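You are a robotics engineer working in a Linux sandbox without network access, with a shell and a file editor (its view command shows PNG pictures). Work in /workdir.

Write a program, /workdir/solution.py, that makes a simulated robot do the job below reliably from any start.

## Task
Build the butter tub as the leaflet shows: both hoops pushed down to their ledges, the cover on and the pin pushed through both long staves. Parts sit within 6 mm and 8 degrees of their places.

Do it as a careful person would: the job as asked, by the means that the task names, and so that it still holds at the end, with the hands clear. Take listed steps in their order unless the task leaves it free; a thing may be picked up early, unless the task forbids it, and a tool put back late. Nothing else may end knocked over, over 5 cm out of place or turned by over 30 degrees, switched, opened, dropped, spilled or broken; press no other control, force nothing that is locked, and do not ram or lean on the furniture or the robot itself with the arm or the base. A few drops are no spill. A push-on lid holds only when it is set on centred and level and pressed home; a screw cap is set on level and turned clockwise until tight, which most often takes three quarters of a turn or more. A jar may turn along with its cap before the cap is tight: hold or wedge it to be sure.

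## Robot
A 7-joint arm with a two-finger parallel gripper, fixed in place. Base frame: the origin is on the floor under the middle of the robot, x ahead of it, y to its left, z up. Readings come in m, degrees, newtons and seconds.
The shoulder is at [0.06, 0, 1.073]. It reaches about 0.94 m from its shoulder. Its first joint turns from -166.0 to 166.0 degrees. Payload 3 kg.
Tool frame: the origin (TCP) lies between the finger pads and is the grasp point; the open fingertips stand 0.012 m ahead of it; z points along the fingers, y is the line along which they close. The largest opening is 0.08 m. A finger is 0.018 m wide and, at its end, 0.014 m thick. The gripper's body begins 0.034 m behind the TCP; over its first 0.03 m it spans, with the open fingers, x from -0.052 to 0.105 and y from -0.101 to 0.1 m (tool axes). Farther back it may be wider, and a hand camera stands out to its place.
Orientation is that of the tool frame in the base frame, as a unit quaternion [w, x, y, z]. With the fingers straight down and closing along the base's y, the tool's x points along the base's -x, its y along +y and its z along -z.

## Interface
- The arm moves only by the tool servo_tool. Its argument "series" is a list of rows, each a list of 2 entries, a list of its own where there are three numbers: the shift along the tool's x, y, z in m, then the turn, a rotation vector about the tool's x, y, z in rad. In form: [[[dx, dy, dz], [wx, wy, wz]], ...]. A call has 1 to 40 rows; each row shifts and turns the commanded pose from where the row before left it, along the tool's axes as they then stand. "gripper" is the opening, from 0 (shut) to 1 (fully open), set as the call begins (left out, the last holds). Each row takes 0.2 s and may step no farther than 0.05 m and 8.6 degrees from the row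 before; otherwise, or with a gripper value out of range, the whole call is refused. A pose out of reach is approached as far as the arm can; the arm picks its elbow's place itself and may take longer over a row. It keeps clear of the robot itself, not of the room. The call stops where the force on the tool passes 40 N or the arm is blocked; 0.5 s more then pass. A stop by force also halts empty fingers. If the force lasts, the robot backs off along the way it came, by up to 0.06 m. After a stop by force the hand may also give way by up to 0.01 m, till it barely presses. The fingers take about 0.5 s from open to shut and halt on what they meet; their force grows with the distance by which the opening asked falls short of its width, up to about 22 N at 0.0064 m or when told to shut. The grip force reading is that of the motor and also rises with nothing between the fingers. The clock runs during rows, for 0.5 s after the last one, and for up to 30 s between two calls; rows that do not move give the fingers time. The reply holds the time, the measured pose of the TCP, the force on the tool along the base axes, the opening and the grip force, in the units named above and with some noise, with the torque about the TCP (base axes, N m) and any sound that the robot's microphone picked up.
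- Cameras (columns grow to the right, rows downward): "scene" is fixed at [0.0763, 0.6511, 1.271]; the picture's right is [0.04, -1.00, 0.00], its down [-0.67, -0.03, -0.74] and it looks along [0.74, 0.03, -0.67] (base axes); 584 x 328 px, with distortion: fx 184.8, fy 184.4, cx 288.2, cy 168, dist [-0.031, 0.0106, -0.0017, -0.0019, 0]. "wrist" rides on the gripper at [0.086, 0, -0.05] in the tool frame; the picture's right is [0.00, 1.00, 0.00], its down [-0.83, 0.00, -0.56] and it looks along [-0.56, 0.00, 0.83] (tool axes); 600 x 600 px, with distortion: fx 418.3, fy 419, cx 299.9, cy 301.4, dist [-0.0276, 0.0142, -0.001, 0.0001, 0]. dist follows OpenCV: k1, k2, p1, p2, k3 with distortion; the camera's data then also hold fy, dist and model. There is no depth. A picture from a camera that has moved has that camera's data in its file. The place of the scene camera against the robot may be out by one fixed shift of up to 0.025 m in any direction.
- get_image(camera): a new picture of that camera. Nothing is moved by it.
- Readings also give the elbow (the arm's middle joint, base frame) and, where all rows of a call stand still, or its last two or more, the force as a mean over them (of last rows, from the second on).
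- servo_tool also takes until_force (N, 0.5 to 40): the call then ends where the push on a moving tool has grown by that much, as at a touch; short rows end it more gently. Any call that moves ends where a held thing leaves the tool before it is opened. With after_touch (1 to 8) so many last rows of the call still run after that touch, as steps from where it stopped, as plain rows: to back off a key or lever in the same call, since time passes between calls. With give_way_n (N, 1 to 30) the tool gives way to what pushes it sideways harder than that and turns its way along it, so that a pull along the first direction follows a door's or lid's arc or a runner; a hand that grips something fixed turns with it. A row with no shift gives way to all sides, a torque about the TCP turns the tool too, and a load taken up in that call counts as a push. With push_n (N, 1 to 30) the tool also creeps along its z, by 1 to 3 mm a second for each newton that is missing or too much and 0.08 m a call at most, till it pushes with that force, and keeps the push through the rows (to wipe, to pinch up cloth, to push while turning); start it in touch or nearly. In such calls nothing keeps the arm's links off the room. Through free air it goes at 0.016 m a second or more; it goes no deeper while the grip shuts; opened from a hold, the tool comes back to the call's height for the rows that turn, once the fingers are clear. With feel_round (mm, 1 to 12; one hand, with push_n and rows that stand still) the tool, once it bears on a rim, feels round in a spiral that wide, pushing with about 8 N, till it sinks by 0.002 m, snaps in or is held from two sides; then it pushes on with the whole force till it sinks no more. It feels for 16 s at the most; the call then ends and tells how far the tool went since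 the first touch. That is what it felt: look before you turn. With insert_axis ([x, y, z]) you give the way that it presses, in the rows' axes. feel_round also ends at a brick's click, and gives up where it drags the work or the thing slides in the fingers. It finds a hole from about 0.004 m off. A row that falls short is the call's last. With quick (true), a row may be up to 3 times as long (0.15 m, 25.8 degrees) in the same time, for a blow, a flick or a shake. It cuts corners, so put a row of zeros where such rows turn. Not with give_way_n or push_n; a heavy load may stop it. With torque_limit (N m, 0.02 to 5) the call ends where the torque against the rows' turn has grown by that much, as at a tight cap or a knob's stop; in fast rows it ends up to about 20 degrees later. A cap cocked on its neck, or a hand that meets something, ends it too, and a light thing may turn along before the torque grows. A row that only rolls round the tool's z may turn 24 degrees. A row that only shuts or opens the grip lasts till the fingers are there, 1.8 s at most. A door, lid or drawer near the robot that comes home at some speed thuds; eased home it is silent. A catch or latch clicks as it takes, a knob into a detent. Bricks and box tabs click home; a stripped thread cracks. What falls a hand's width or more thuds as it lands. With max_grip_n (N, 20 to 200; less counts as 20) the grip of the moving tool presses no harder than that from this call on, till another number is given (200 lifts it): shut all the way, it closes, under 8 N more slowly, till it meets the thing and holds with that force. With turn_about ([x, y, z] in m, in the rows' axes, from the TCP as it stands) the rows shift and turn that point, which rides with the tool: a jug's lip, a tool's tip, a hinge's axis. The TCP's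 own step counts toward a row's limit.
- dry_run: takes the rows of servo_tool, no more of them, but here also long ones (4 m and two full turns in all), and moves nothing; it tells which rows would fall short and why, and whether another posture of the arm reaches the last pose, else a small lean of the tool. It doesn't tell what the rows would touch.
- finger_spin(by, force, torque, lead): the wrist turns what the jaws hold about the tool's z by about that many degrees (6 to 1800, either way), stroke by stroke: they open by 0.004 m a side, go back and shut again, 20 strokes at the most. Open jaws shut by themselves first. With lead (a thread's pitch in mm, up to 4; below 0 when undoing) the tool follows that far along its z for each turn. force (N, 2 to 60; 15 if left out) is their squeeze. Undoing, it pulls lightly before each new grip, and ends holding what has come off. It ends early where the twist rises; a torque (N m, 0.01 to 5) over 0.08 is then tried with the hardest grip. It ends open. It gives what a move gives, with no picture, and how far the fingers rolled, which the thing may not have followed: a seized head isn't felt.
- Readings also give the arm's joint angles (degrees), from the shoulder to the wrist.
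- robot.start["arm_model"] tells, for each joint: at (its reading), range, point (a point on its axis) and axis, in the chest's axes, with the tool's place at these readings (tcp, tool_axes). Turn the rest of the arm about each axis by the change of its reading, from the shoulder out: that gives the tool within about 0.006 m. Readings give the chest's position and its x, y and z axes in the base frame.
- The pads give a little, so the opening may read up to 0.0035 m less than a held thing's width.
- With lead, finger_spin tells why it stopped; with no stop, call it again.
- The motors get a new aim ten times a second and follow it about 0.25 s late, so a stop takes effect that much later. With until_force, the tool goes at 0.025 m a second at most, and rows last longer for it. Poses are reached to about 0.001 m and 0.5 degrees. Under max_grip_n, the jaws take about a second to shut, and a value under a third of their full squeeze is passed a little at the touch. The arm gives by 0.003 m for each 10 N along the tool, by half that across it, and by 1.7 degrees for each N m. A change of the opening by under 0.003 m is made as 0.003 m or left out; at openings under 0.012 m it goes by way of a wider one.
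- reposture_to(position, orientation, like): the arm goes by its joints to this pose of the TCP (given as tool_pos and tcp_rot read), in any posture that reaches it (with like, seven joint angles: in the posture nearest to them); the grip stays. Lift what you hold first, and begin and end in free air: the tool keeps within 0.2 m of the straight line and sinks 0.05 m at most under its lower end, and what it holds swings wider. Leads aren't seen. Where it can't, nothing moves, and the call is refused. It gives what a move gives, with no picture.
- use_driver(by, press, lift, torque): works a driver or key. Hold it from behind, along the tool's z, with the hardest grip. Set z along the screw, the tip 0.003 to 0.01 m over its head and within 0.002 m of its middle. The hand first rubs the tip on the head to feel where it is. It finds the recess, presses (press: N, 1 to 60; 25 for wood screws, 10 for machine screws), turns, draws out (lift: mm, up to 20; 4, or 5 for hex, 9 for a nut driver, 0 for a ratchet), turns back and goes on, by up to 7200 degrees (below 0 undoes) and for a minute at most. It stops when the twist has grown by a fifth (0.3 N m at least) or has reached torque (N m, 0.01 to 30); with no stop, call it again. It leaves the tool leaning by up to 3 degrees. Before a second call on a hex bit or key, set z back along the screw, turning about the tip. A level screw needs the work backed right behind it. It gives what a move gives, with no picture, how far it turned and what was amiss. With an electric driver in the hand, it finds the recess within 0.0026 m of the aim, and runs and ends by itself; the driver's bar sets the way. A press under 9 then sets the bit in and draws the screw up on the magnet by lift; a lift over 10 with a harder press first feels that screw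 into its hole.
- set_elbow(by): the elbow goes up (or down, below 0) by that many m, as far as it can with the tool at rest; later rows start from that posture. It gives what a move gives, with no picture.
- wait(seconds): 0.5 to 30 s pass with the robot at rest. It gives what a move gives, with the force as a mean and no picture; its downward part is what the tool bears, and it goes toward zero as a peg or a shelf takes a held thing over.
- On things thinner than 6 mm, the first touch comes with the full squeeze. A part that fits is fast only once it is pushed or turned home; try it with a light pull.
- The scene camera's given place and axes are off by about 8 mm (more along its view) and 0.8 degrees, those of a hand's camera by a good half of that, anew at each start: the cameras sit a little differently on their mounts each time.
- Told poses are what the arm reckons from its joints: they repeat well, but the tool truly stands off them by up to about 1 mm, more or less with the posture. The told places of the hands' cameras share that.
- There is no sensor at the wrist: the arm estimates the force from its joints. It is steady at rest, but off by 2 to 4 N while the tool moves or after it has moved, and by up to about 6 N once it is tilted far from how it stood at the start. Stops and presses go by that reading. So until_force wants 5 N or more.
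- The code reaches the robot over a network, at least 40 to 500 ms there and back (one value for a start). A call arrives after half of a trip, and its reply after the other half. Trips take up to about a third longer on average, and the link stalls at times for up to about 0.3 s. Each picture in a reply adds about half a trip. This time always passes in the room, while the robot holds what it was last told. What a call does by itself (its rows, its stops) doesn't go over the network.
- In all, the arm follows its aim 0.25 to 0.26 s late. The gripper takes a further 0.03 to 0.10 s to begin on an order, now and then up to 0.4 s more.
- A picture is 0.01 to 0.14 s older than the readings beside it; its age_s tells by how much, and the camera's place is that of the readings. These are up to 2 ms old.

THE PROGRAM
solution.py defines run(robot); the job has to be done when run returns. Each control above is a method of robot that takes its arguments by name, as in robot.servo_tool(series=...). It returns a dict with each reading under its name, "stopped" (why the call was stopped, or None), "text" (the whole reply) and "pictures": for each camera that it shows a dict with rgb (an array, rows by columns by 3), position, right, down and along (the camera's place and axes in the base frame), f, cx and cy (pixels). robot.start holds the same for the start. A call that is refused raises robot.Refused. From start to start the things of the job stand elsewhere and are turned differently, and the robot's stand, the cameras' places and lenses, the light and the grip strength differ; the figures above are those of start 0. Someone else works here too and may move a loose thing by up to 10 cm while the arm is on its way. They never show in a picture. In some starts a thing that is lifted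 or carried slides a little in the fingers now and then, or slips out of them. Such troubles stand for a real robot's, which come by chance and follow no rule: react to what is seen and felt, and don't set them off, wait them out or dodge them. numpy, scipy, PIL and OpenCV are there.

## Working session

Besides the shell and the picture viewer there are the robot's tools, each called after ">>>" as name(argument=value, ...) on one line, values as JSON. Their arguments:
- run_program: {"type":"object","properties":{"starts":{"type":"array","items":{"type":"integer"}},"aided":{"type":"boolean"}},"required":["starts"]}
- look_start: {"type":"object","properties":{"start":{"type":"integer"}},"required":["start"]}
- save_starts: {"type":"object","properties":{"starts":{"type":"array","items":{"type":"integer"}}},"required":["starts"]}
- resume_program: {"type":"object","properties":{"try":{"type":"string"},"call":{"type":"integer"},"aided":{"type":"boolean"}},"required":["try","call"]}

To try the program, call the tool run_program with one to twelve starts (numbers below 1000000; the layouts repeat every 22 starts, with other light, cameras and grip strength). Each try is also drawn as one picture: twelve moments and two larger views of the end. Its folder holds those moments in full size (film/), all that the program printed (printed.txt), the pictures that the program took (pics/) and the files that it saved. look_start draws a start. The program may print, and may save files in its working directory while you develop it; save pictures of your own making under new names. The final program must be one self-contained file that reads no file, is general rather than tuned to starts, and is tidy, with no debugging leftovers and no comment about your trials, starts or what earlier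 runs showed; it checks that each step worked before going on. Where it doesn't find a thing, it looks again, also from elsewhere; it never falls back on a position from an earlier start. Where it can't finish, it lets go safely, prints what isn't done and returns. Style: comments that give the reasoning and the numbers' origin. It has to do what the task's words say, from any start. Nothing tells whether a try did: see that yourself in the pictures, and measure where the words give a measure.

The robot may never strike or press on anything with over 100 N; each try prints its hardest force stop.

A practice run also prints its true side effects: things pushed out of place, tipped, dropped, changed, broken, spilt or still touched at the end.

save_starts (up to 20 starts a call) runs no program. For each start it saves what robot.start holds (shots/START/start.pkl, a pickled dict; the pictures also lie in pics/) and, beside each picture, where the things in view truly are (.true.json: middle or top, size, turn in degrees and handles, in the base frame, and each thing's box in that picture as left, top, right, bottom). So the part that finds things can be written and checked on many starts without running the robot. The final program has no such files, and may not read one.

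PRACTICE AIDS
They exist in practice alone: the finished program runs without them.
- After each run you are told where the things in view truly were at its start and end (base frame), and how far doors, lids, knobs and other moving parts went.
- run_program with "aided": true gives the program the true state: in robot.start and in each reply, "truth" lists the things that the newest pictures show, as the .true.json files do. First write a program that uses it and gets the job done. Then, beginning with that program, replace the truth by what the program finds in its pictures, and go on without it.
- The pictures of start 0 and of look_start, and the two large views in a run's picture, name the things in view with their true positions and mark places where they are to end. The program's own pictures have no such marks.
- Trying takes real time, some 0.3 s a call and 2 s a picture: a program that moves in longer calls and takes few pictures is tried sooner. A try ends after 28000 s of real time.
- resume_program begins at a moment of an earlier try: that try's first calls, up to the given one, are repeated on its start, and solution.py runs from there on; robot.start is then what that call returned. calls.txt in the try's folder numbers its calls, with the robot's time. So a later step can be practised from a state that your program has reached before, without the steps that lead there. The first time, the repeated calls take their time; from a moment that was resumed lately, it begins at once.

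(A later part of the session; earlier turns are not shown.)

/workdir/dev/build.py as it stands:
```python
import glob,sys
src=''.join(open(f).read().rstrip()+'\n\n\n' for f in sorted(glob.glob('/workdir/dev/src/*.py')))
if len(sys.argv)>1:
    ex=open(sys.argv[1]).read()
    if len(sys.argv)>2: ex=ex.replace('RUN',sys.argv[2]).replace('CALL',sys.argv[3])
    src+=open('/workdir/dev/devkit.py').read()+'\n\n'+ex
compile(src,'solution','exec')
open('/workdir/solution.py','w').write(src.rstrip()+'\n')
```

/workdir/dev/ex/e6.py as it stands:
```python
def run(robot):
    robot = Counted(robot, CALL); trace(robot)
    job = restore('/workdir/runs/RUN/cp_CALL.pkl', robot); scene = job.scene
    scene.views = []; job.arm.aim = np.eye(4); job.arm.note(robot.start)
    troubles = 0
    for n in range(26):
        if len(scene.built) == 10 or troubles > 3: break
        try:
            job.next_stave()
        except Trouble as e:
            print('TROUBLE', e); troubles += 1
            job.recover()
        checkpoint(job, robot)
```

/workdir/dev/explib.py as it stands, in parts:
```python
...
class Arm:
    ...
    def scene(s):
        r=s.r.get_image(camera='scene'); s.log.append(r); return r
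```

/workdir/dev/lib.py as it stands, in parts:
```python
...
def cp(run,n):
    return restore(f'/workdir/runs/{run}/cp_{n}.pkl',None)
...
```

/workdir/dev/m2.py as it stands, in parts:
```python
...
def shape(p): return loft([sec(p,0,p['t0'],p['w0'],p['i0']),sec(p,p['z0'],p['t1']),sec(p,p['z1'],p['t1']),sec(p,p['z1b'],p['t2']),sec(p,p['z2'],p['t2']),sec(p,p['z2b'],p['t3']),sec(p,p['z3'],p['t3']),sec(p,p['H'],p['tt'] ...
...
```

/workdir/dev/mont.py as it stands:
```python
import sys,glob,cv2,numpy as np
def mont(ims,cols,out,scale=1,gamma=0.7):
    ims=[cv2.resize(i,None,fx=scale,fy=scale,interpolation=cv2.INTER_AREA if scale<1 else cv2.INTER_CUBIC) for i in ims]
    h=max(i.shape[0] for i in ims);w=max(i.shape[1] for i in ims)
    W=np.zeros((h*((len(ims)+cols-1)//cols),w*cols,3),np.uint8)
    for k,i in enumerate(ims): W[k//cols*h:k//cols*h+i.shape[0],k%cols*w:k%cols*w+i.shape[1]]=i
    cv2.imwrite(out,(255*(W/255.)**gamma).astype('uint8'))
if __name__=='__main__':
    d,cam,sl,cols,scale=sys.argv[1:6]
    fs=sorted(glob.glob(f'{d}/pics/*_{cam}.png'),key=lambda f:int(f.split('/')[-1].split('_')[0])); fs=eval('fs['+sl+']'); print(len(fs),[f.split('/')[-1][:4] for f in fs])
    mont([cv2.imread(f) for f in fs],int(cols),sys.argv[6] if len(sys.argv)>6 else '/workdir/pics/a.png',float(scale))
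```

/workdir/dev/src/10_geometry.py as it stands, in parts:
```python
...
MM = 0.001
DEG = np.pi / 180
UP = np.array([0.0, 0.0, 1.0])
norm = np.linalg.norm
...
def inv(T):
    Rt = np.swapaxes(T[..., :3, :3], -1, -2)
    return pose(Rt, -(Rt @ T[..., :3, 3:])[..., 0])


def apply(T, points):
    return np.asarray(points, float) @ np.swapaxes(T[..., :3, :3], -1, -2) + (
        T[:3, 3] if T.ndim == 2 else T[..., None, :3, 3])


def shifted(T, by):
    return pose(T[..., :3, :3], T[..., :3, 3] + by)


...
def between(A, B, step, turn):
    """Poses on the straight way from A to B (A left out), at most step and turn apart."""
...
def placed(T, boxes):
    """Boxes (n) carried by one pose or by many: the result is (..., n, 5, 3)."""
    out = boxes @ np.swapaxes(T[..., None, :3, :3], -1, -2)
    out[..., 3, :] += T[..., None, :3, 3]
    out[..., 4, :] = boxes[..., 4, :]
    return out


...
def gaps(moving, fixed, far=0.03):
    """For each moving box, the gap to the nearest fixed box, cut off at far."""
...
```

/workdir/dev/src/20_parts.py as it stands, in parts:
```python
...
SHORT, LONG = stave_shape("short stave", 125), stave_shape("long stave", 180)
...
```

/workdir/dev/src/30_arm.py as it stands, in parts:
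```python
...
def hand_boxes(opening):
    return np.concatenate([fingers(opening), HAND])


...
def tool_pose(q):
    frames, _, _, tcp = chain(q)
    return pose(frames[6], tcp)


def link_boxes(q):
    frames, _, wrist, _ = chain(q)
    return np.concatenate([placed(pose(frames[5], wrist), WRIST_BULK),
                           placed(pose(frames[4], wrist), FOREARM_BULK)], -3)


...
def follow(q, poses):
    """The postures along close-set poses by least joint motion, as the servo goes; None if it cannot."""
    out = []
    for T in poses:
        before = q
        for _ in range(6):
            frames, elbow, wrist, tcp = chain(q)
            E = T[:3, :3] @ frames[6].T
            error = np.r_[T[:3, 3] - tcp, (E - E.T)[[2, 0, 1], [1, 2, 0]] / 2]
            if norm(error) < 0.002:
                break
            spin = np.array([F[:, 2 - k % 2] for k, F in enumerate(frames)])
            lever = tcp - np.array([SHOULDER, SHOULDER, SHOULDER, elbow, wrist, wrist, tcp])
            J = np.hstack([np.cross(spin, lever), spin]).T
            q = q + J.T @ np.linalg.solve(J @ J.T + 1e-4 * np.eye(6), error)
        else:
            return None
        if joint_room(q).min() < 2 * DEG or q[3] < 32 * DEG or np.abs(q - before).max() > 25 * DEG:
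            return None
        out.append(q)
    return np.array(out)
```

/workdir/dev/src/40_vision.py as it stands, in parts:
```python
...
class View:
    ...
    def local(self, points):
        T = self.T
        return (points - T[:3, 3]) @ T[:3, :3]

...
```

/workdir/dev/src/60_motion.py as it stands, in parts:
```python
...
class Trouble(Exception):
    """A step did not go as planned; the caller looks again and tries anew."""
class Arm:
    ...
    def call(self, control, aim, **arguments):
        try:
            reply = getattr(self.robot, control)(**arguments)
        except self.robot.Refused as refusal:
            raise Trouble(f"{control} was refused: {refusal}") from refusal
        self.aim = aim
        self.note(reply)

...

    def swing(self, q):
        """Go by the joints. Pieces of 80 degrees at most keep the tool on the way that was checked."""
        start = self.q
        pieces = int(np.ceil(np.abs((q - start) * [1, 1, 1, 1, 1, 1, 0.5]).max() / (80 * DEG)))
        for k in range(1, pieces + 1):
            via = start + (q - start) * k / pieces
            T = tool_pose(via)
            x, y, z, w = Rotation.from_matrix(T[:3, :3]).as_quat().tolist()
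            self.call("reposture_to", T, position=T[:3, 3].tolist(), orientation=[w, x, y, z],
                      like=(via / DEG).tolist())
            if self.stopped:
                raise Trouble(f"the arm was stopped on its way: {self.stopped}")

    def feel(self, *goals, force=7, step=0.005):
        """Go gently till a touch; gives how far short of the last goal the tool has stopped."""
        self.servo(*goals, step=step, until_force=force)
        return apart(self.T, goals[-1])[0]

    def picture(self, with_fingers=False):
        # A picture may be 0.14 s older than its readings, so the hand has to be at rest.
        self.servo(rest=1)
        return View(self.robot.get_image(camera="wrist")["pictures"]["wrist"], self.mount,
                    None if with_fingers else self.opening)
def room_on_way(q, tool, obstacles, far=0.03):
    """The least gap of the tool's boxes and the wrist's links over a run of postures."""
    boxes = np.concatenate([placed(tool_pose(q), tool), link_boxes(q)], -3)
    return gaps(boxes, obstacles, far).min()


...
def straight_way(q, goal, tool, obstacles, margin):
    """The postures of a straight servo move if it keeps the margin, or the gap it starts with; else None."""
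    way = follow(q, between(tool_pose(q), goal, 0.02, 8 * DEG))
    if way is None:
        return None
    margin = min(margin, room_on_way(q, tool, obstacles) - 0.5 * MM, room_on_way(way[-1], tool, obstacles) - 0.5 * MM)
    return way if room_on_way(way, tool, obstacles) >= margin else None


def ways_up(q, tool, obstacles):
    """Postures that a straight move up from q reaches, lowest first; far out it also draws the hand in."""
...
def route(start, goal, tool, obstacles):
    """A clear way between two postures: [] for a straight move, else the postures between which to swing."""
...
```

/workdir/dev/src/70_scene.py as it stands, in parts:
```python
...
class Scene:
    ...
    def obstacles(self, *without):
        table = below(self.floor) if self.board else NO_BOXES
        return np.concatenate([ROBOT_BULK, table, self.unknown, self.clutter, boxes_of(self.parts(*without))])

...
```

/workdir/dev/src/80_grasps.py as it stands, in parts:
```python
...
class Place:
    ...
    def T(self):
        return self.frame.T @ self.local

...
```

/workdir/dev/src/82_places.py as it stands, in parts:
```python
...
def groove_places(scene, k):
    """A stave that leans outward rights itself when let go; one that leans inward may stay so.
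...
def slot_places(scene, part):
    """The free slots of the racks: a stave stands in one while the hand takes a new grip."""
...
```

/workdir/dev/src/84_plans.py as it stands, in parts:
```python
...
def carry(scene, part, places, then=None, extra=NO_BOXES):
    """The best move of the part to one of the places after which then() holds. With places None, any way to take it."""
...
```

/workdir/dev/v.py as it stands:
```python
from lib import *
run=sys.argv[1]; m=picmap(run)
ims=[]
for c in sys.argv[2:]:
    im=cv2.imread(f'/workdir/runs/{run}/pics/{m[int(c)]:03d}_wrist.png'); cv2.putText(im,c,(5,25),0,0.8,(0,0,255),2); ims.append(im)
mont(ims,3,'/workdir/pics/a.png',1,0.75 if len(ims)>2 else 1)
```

View /workdir/pics/a.png

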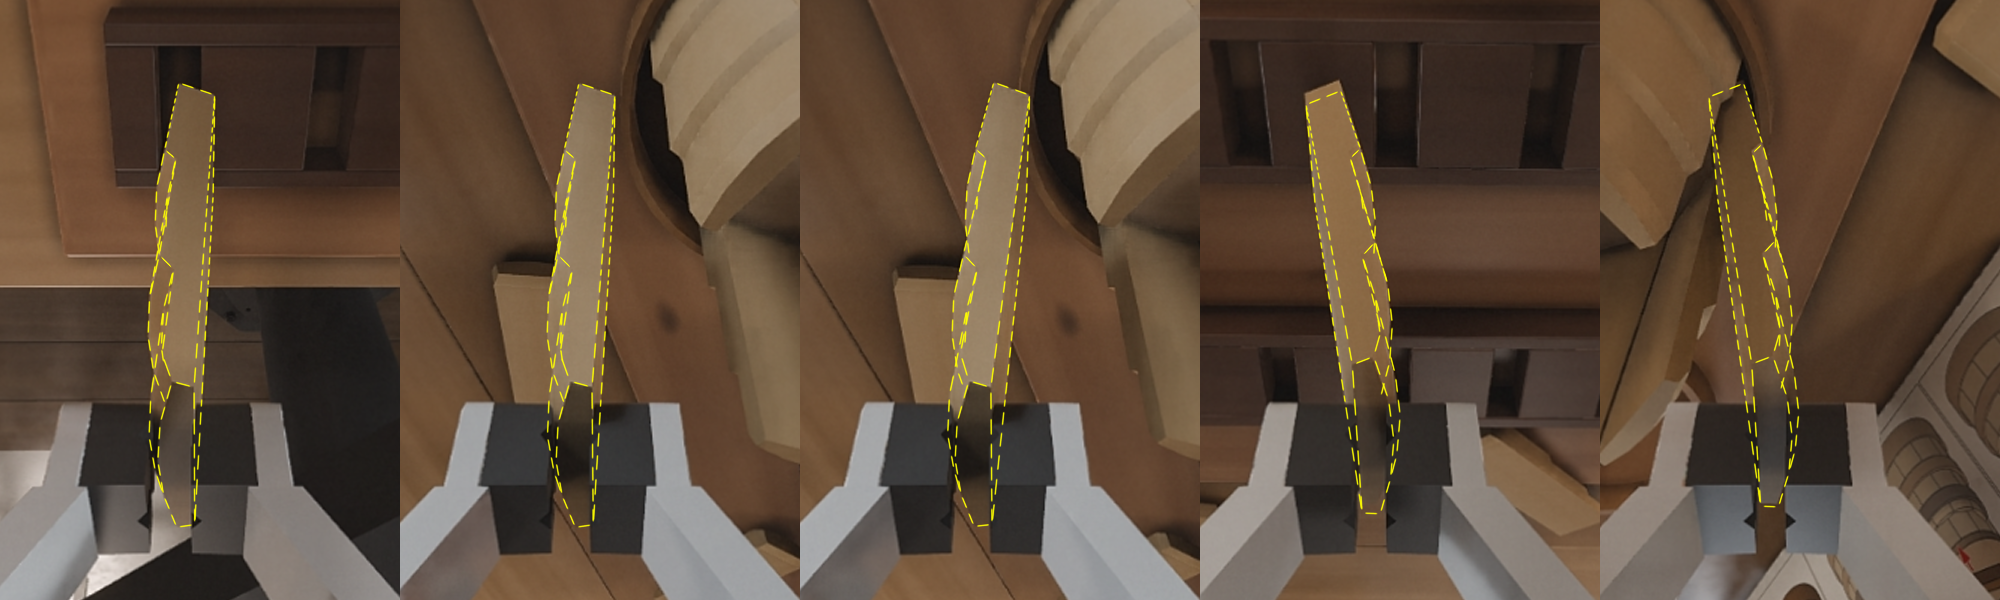

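```bash
cd /workdir/dev; python build.py ex/e6.py 018_start113 478; cat > log.sh <<'E'
#!/bin/bash
# log.sh RUN [pattern]
grep -v '^checkpoint' /workdir/runs/$1/printed.txt | sed 's/stopped in row.*changed.*/touch/' | cut -c1-${W:-140} | grep -E "${2:-.}"
E
chmod +x log.sh
```

```text
(no output)
```

>>> resume_program(try="018_start113", call=478, aided=true)

```text
start 113: the program ran to its end; ended at 783 s after 139 calls; force stops 0; side effects: none; picture: runs/019_start113/film.png
truly, at the start (base frame, m): long stave middle [0.12, 0.554, 0.728], turned -74.0 degrees; short stave middle [0.595, 0.145, 0.736], turned 82.0 degrees; short stave middle [0.556, 0.49, 0.736], turned -47.0 degrees; short stave middle [0.513, 0.538, 0.792], turned -118.0 degrees; short stave middle [0.318, 0.474, 0.755], turned 45.0 degrees; long stave middle [0.235, 0.499, 0.756], turned 88.0 degrees; short stave middle [0.357, 0.427, 0.754], turned -139.0 degrees; short stave middle [0.508, 0.397, 0.792], turned -92.0 degrees; short stave middle [0.421, 0.641, 0.736], turned -131.0 degrees; short stave middle [0.28, 0.642, 0.73], turned -35.0 degrees; light hoop middle [0.735, 0.219, 0.738], turned -45.0 degrees; dark hoop middle [0.736, -0.011, 0.738], turned 34.0 degrees; tub cover middle [0.931, 0.09, 0.746], turned 139.0 degrees; locking pin middle [0.471, 0.222, 0.747], turned -45.0 degrees; stave board middle [0.559, 0.29, 0.736], turned -45.0 degrees; tub bottom middle [0.594, 0.325, 0.744], turned -45.0 degrees
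truly, at the end (base frame, m): long stave middle [0.585, 0.175, 0.737], turned 42.0 degrees; short stave middle [0.598, 0.134, 0.736], turned -9.0 degrees; short stave middle [0.623, 0.516, 0.726], turned -109.0 degrees; short stave middle [0.583, 0.387, 0.797], turned 99.0 degrees; short stave middle [0.421, 0.423, 0.759], turned -128.0 degrees; long stave middle [0.618, 0.322, 0.764], turned 157.0 degrees; short stave middle [0.622, 0.381, 0.797], turned 63.0 degrees; short stave middle [0.23, 0.606, 0.736], turned -145.0 degrees; short stave middle [0.233, 0.495, 0.792], turned 135.0 degrees; short stave middle [0.268, 0.662, 0.726], turned 35.0 degrees; light hoop middle [0.737, 0.219, 0.738], turned -45.0 degrees; dark hoop middle [0.736, -0.011, 0.738], turned 34.0 degrees; tub cover middle [0.931, 0.09, 0.746], turned 139.0 degrees; locking pin middle [0.472, 0.222, 0.747], turned -45.0 degrees; stave board middle [0.559, 0.29, 0.736], turned -45.0 degrees; tub bottom middle [0.594, 0.326, 0.744], turned -45.0 degrees
.  0. 76.] way [ 1.  0. -0.] down -0.99 shallow
   glance [-0.5  0.1  0.4]
   feel short 1.8 F [ 1.3  0.8 -3.1] None
   held s0.81   [529 t669 c3] in hand gap 38.9 True [-0.1 -0.5 -0.3] [-0.6 -0.3  0.5]
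   held s0.87   [532 t671 c3] in hand gap 38.9 True [0.2 0.4 0.5] [ 0.  -0.1 -0.1]
TROUBLE reposture_to was refused: it found no way there; nothing moved
   held s0.85   [535 t676 c3] in hand gap 38.9 True [-0.4  0.5 -1.3] [ 0.1  0.1 -0.1]
   feel short 4.2 F [-0.5  0.2  1.7] stopped in row 14: the force on the tool changed b
checkpoint 538  t=684 cpu=3
[538 t684 c3] MOVE short stave (-376,-134,63) up [0. 0. 1.] -> 6 (-53,-38,67) c1.9
   update short stave True s0.75 2 [-0.2  0.   0.2] [-0.2  0.1  0.2]
  take w8 at [  4.   4. 121.] way [ 0.   -0.1  -0.99] down -0.99 
   glance [ 0.1 -0.1 -0. ]
   held s0.74   [555 t702 c3] in hand gap 6.8 True [-0.4 -0.4  0.4] [ 0.1  0.4 -0.6]
   held s0.73   [557 t703 c4] in hand gap 6.8 True [-0.   0.   0.1] [-0.  0.  0.]
TROUBLE no clear way for the arm
   held s0.73   [562 t710 c4] in hand gap 6.8 True [ 0.7 -0.3 -0.2] [ 0.   0.1 -0.3]
   feel short 4.3 F [-0.6  0.4  1.4] stopped in row 14: the force on the tool changed b
checkpoint 565  t=718 cpu=4
[565 t718 c4] MOVE short stave (-375,-135,63) up [-0.  0.  1.] -> 6 (-53,-38,67) c1.9
   update short stave True s0.63 2 [-0.9  0.1 -0.1] [-0.3  0.  -0.6]
  take w8 at [  4.   4. 121.] way [ 0.   -0.1  -0.99] down -0.99 
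   glance [-0.1  0.1  0. ]
   held s0.73   [582 t739 c4] in hand gap 6.8 True [ 0.1 -0.3  0.6] [ 0.1  0.5 -0.6]
   held s0.73   [584 t740 c4] in hand gap 6.8 True [ 0.  0. -0.] [-0. -0. -0.]
TROUBLE no clear way for the arm
   held s0.72   [587 t742 c4] in hand gap 6.8 True [ 0.  -0.   0.1] [-0.  -0.   0.1]
   feel short 4.6 F [0.  0.  1.9] stopped in row 14: the force on the tool changed b
checkpoint 590  t=750 cpu=4
[590 t750 c5] MOVE short stave (-376,-134,63) up [ 0.   -0.01  1.  ] -> 6 (-53,-38,67) c1.9
   update short stave True s0.65 2 [-1.3  0.7 -0.6] [ 0.2  0.5 -1.6]
  take w8 at [  4.   4. 121.] way [ 0.   -0.1  -0.99] down -0.99 
   glance [-0.2  0.2  0.2]
   held s0.72   [607 t771 c5] in hand gap 6.8 True [-0.6  0.6  0.5] [ 0.1  0.5 -1.1]
   held s0.72   [609 t772 c5] in hand gap 6.8 True [-0.1  0.1  0.1] [-0.  0.  0.]
TROUBLE no clear way for the arm
   held s0.70   [613 t775 c5] in hand gap 6.8 True [ 0.3 -0.7 -0.1] [-0.   0.  -0.1]
   feel short 4.4 F [0.5 0.3 1.5] stopped in row 14: the force on the tool changed b
checkpoint 616  t=783 cpu=5
```

```bash
cd /workdir/dev; ./log.sh 019_start113 | head -30; sed -n 488,512p ../runs/019_start113/calls.txt
```

```text
[478 t602 c1] MOVE short stave (-265,-134,63) up [ 0. -0.  1.] -> 3 (-20,60,67) c0.5
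   update short stave True s0.68 2 [0.7 0.9 0. ] [-0. -0. -4.]
  take w8 at [  4.   0. 111.] way [ 0.  0. -1.] down -1.00 
   glance [ 0.1 -0.1 -0. ]
   held s0.75   [495 t622 c1] in hand gap 7.2 True [-0.3  0.   0.3] [ 0.  -0.   0.5]
   held s0.74   [499 t627 c1] in hand gap 7.2 True [0.2 0.3 0. ] [0.  0.1 0. ]
   tub True s0.68 [-0.6  0.5  0. ] [-0.   0.  -0.3]
   feel short 4.6 F [ 0.2 -0.8  1.6] touch
   tub True s0.65 [-0.1  0.3  0. ] [-0.  -0.   0.1]
   update short stave True s0.73 2 [-0.7 -0.  -0.3] [-0.1 -0.8  0.7]
   update short stave False s0.75 2 [0. 0. 0.] [ 0. -0. -0.]
   update short stave True s0.61 2 [ 0.4  2.5 -0.5] [ 0.2 -0.4 -0.1]
  SEATED 3 [-1.4  0.5  0.3] [0.1 0.1 0.7]
[512 t648 c2] MOVE short stave (-346,102,6) up [-0.99  0.07 -0.1 ] -> None (-375,-135,63) c2.8
   update short stave True s0.78 2 [-0.3 -0.3 -0.5] [0.1 0.1 0.4]
  take w40 at [-1.  0. 76.] way [ 1.  0. -0.] down -0.99 shallow
   glance [-0.5  0.1  0.4]
   feel short 1.8 F [ 1.3  0.8 -3.1] None
   held s0.81   [529 t669 c3] in hand gap 38.9 True [-0.1 -0.5 -0.3] [-0.6 -0.3  0.5]
   held s0.87   [532 t671 c3] in hand gap 38.9 True [0.2 0.4 0.5] [ 0.  -0.1 -0.1]
TROUBLE reposture_to was refused: it found no way there; nothing moved
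   held s0.85   [535 t676 c3] in hand gap 38.9 True [-0.4  0.5 -1.3] [ 0.1  0.1 -0.1]
   feel short 4.2 F [-0.5  0.2  1.7] touch
[538 t684 c3] MOVE short stave (-376,-134,63) up [0. 0. 1.] -> 6 (-53,-38,67) c1.9
   update short stave True s0.75 2 [-0.2  0.   0.2] [-0.2  0.1  0.2]
  take w8 at [  4.   4. 121.] way [ 0.   -0.1  -0.99] down -0.99 
   glance [ 0.1 -0.1 -0. ]
   held s0.74   [555 t702 c3] in hand gap 6.8 True [-0.4 -0.4  0.4] [ 0.1  0.4 -0.6]
   held s0.73   [557 t703 c4] in hand gap 6.8 True [-0.   0.   0.1] [-0.  0.  0.]
TROUBLE no clear way for the arm
488 613.4 s get_image
489 614.2 s servo_tool
490 617.2 s servo_tool
491 618.5 s servo_tool
492 619.9 s servo_tool
493 621.0 s servo_tool
494 621.8 s servo_tool
495 621.9 s get_image
496 624.3 s reposture_to
497 625.9 s servo_tool
498 626.7 s servo_tool
499 626.7 s get_image
500 631.9 s servo_tool
501 632.9 s servo_tool
502 635.7 s servo_tool
503 636.8 s servo_tool
504 640.0 s reposture_to
505 641.0 s servo_tool
506 641.8 s servo_tool
507 641.8 s get_image
508 642.9 s servo_tool
509 645.2 s reposture_to
510 646.8 s servo_tool
511 647.5 s servo_tool
512 647.6 s get_image
```

View /workdir/runs/019_start113/film.png

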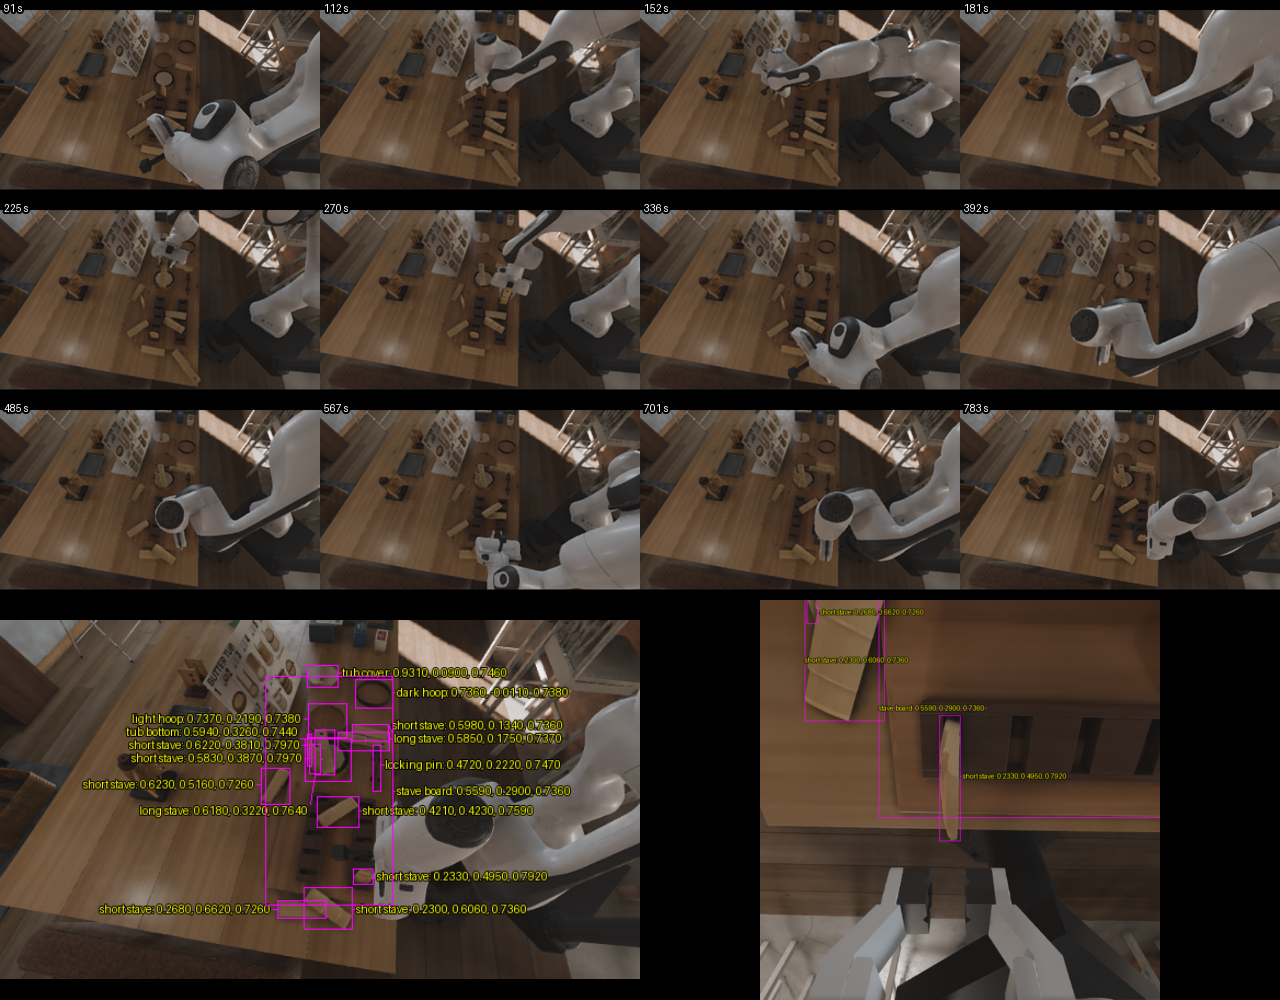

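```bash
cd /workdir/dev; grep get_image ../runs/019_start113/calls.txt | tail -24 | head -10 | tr '\n' ' '; python v.py 019_start113 499 507 512 515 518 523; ls ../runs/019_start113/film
```

```text
515 651.3 s get_image 518 654.3 s get_image 522 660.4 s get_image 529 668.9 s get_image 532 670.8 s get_image 535 676.2 s get_image 541 685.6 s get_image 544 689.3 s get_image 548 694.0 s get_image 555 702.1 s get_image 00_91s.png
01_112s.png
02_152s.png
03_181s.png
04_225s.png
05_270s.png
06_336s.png
07_392s.png
08_485s.png
09_567s.png
10_701s.png
11_783s.pngTraceback (most recent call last):
  File "/workdir/dev/v.py", line 5, in <module>
    im=cv2.imread(f'/workdir/runs/{run}/pics/{m[int(c)]:03d}_wrist.png'); cv2.putText(im,c,(5,25),0,0.8,(0,0,255),2); ims.append(im)
                                              ~^^^^^^^^
KeyError: 523
```

View /workdir/pics/a.png

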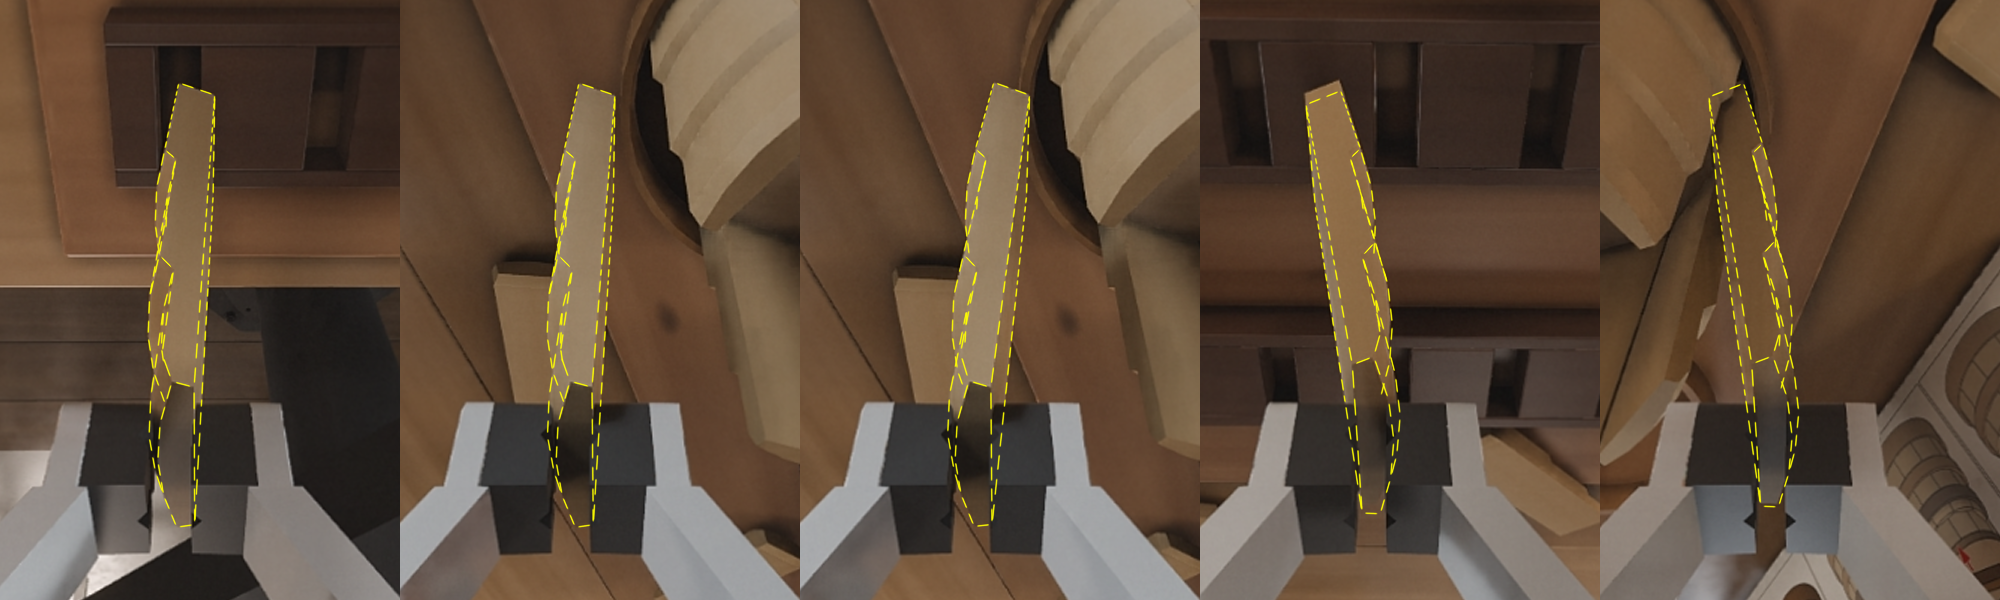

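```bash
cd /workdir/dev; python v.py 019_start113 499 507 512
```

```text
(no output)
```

View /workdir/pics/a.png

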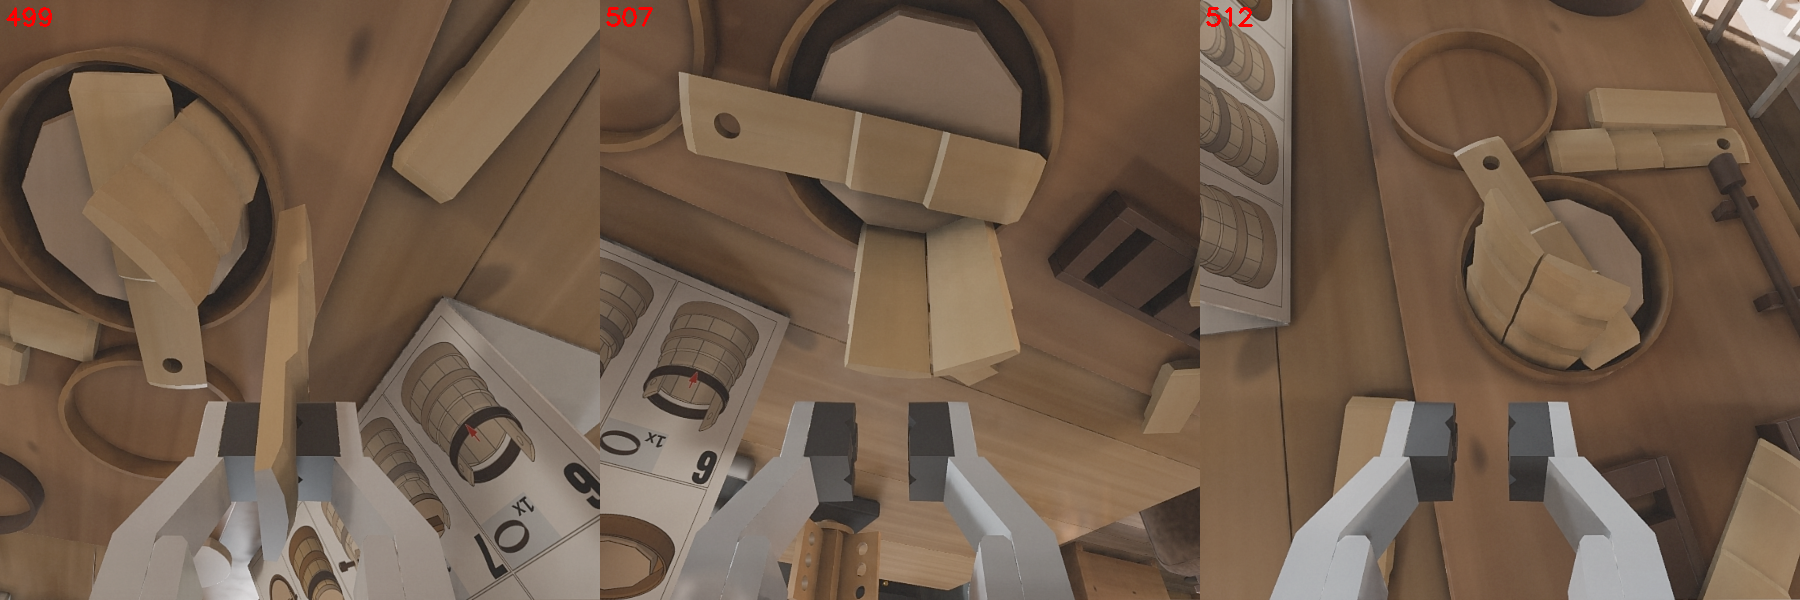

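```bash
cd /workdir/dev; python - <<'E'
from mont import *
fs=sorted(glob.glob('/workdir/runs/019_start113/film/*.png'))[6:10]
ims=[cv2.imread(f) for f in fs]; print(ims[0].shape)
h,w=ims[0].shape[:2]
mont([i[int(.15*h):,int(.3*w):int(.75*w)] for i in ims],4,'/workdir/pics/a.png',1.5,0.7)
E
```

```text
(400, 640, 3)
```

View /workdir/pics/a.png

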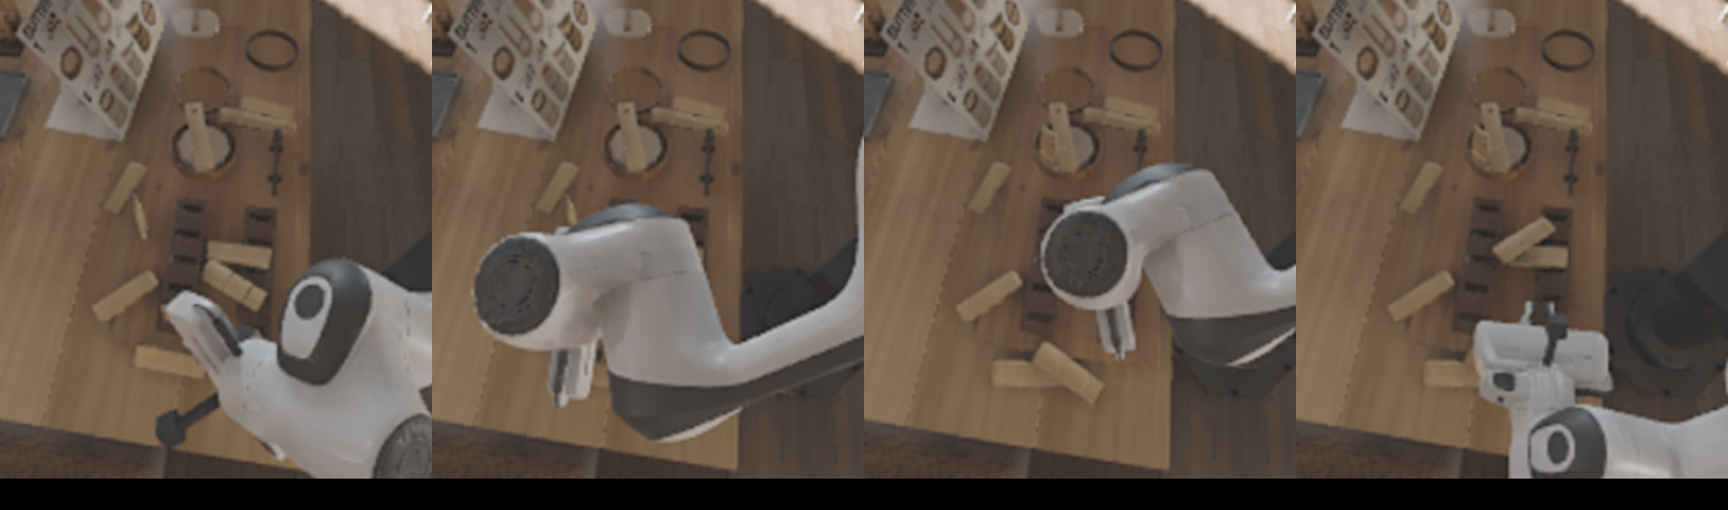

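```bash
cd /workdir/dev; cat > t3.py <<'E'
from lib import *
job=cp('019_start113',538); scene=job.scene
part=[p for p in scene.loose if p.T[2,2]>0.9][0]
m=carry(scene,part,groove_places(scene,6)); a,b=m.plan
print(a.q_laden/DEG,b.q_laden/DEG,sep='\n')
tool=np.concatenate([hand_boxes(0.007),placed(inv(a.grasp),SHORT.boxes)]); obs=scene.obstacles(part)
ups,downs=ways_up(a.q_laden,tool,obs),ways_up(b.q_laden,tool,obs)
for q in ups+downs: print((q/DEG).round(),tool_pose(q)[:3,3],room_on_way(q,tool,obs,0.05))
print(route(a.q_laden,b.q_laden,tool,obs))
job=cp('019_start113',512); scene=job.scene
part=min(scene.loose,key=lambda p:norm(apply(inv(scene.board.T),p.middle)[:2]-(-0.346,0.102)))
m=carry(scene,part,[p for p in slot_places(scene,part) if norm(p.local[:2,3]-(-0.375,-0.135))<0.01]); a,b=m.plan
tool=np.concatenate([hand_boxes(0.04),placed(inv(a.grasp),SHORT.boxes)]); obs=scene.obstacles(part)
print(a.q_laden/DEG,b.q_laden/DEG,sep='\n')
for q in route(a.q_laden,b.q_laden,tool,obs): print((q/DEG).round(),tool_pose(q)[:3,3])
E
python t3.py; sed -n 529,535p ../runs/019_start113/calls.txt
```

```text
[ 8.66   45.1304  3.4884 89.0942  9.2846 57.1705 35.4704]
[ 40.2864  23.2343   4.5027 136.6875  40.9996  10.0736 103.5619]
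[ 9. 45.  3. 89.  9. 57. 35.] [0.7031 0.1587 0.8114] 0.04133923082487537
[ 9. 40.  3. 90.  9. 62. 36.] [0.7029 0.1587 0.8614] 0.05
[ 8. 36.  3. 89.  9. 66. 37.] [0.7028 0.1586 0.9114] 0.05
[ 8. 32.  3. 86.  9. 73. 38.] [0.7028 0.1587 0.9714] 0.05
[ 8. 29.  4. 82.  9. 80. 39.] [0.7028 0.1586 1.0314] 0.05
[ 8. 28.  4. 72.  9. 91. 41.] [0.7026 0.1586 1.1113] 0.05
[ 40.  23.   5. 137.  41.  10. 104.] [0.4495 0.347  0.8054] 0.007993722233314437
[ 45.  15.  -1. 139.  34.  16. 111.] [0.4491 0.3467 0.8552] 0.008846351692449505
[ 44.  -3.  -1. 155.  29.  18. 116.] [0.3895 0.2934 0.9046] 0.031730284559285116
[array([0.1412, 0.49  , 0.0628, 1.2552, 0.1496, 1.5889, 0.7101]), array([ 0.4271, -0.1745,  0.    ,  1.6581,  0.    ,  1.6581,  1.2133]), array([ 0.7652, -0.0538, -0.0168,  2.7021,  0.5003,  0.3149,  2.0163])]
[  41.9971   67.2631   33.7802   58.7409  -32.2345   69.3787 -193.2802]
[ 98.9937  57.9361 -10.5152  84.3119 -45.2667 112.3728 -32.8693]
[  41.   63.   35.   60.  -31.   73. -193.] [0.4218 0.6567 0.852 ]
[102.  40. -12.  92. -51. 119. -42.] [0.2275 0.5007 1.0102]
529 668.9 s get_image
530 670.0 s servo_tool
531 670.8 s servo_tool
532 670.8 s get_image
533 675.4 s servo_tool
534 676.2 s servo_tool
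535 676.2 s get_image
```

```bash
cd /workdir/dev; cat > t3.py <<'E'
from lib import *
a=np.array([41.,63,35,60,-31,73,-193])*DEG; b=np.array([102.,40,-12,92,-51,119,-42])*DEG
P=tool_pose(np.linspace(a,b,11))[:,:3,3]; print(P)
E
python t3.py
python - <<'E'
def sub(f,a,b):
    s=open(f).read(); assert s.count(a)==1,(f,a,s.count(a)); open(f,'w').write(s.replace(a,b))
s=open('src/60_motion.py').read()
a=s.index('    def swing('); b=s.index('    def feel(')
s=s[:a]+'''    def swing(self, q):
        """Go by the joints. Pieces of 80 degrees at most keep the tool on the way that was checked; refused ones are halved."""
        longest = 80 * DEG
        while True:
            pieces = np.ceil(np.abs((q - self.q) * [1, 1, 1, 1, 1, 1, 0.5]).max() / longest + 1e-9)
            via = self.q + (q - self.q) / pieces
            T = tool_pose(via)
            x, y, z, w = Rotation.from_matrix(T[:3, :3]).as_quat().tolist()
            try:
                self.call("reposture_to", T, position=T[:3, 3].tolist(), orientation=[w, x, y, z],
                          like=(via / DEG).tolist())
            except Trouble:
                if longest < 15 * DEG:
                    raise
                longest /= 2
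                continue
            if self.stopped or np.abs(self.q - via).max() > 0.5 * longest:
                raise Trouble(f"the arm did not swing as asked: {self.stopped}")
            if pieces == 1:
                return

'''+s[b:]
open('src/60_motion.py','w').write(s)
sub('src/60_motion.py','''    """The postures of a straight servo move if it keeps the margin, or the gap it starts with; else None."""''',
'''    """The postures of a straight servo move if it keeps the margin, or half the gap at its ends; else None."""''')
sub('src/60_motion.py','''    margin = min(margin, room_on_way(q, tool, obstacles) - 0.5 * MM, room_on_way(way[-1], tool, obstacles) - 0.5 * MM)
    return way if room_on_way(way, tool, obstacles) >= margin else None''','''    ends = room_on_way(np.array([q, way[-1]]), tool, obstacles, 0.04)
    return way if room_on_way(way, tool, obstacles) >= min(margin, ends / 2, ends - 0.5 * MM) else None''')
E
cat > t3.py <<'E'
from lib import *
job=cp('019_start113',538); scene=job.scene
part=[p for p in scene.loose if p.T[2,2]>0.9][0]
m=carry(scene,part,groove_places(scene,6)); a,b=m.plan
tool=np.concatenate([hand_boxes(0.007),placed(inv(a.grasp),SHORT.boxes)]); obs=scene.obstacles(part)
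for q in ways_up(b.q_laden,tool,obs): print((q/DEG).round(),tool_pose(q)[:3,3],room_on_way(q,tool,obs,0.05))
print(np.array(route(a.q_laden,b.q_laden,tool,obs))/DEG)
E
python t3.py
```

```text
[[0.4226 0.6544 0.8474]
 [0.3804 0.6435 0.8341]
 [0.3469 0.6282 0.8281]
 [0.321  0.6108 0.8296]
 [0.3011 0.5931 0.8385]
 [0.2854 0.576  0.8544]
 [0.2722 0.5602 0.8765]
 [0.2601 0.5455 0.904 ]
 [0.2479 0.5317 0.9356]
 [0.2347 0.5183 0.9703]
 [0.2203 0.5046 1.0069]]
[ 40.  23.   5. 137.  41.  10. 104.] [0.4495 0.347  0.8054] 0.007993722233314437
[ 45.  15.  -1. 139.  34.  16. 111.] [0.4491 0.3467 0.8552] 0.008846351692449505
[ 44.  -3.  -1. 155.  29.  18. 116.] [0.3895 0.2934 0.9046] 0.031730284559285116
[[  8.089   28.0758   3.6002  71.9158   8.5733  91.0352  40.6851]
 [ 24.4732 -10.       0.      95.       0.      95.      69.5161]
 [ 43.8452  -3.0844  -0.9621 154.8205  28.6657  18.045  115.5236]]
```

```bash
cd /workdir/dev; cat >> t3.py <<'E'
q=b.q_laden; T=tool_pose(q)
for r in (0.06,0.1,0.16,0.22):
    w=follow(q,between(T,shifted(T,r*UP),0.02,1))
    print(r,None if w is None else ((w[-1]/DEG).round(),[round(room_on_way(x,tool,obs)*1e3,1) for x in w]))
for x in w: print((gaps(np.concatenate([placed(tool_pose(x),tool),link_boxes(x)]),obs)*1e3).round())
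E
python t3.py | tail -16
```

```text
[ 40.  23.   5. 137.  41.  10. 104.] [0.4495 0.347  0.8054] 0.007993722233314437
[ 45.  15.  -1. 139.  34.  16. 111.] [0.4491 0.3467 0.8552] 0.008846351692449505
[ 44.  -3.  -1. 155.  29.  18. 116.] [0.3895 0.2934 0.9046] 0.031730284559285116
[[  8.089   28.0758   3.6002  71.9158   8.5733  91.0352  40.6851]
 [ 24.4732 -10.       0.      95.       0.      95.      69.5161]
 [ 43.8452  -3.0844  -0.9621 154.8205  28.6657  18.045  115.5236]]
0.06 (array([ 45.,  14.,  -2., 139.,  32.,  17., 112.]), [np.float64(8.8), np.float64(8.8), np.float64(8.8), np.float64(8.7)])
0.1 None
0.16 None
0.22 NoneTraceback (most recent call last):
  File "/workdir/dev/t3.py", line 12, in <module>
    for x in w: print((gaps(np.concatenate([placed(tool_pose(x),tool),link_boxes(x)]),obs)*1e3).round())
             ^
TypeError: 'NoneType' object is not iterable
```

```bash
cd /workdir/dev; sed -i 's/for _ in range(6):/for _ in range(10):/; s/1e-4 \* np.eye(6)/2e-5 * np.eye(6)/' src/30_arm.py; python t3.py 2>&1| head -16
```

```text
[ 40.  23.   4. 137.  41.  10. 104.] [0.4495 0.347  0.8054] 0.007993044137948805
[ 45.  15.  -1. 139.  34.  16. 111.] [0.4491 0.3467 0.8553] 0.008808850401603549
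[ 44.  -3.  -1. 155.  29.  18. 116.] [0.3895 0.2934 0.9047] 0.03172941873829832
[[  8.0892  28.0838   3.6002  71.899    8.5728  91.0447  40.6865]
 [ 24.4803 -10.       0.      95.       0.      95.      69.5231]
 [ 43.865   -3.1029  -0.9855 154.8212  28.6261  18.0623 115.5611]]
0.06 (array([ 45.,  14.,  -2., 139.,  32.,  17., 112.]), [np.float64(8.8), np.float64(8.8), np.float64(8.7), np.float64(8.7)])
0.1 None
0.16 None
0.22 None
Traceback (most recent call last):
  File "/workdir/dev/t3.py", line 12, in <module>
    for x in w: print((gaps(np.concatenate([placed(tool_pose(x),tool),link_boxes(x)]),obs)*1e3).round())
             ^
TypeError: 'NoneType' object is not iterable
```

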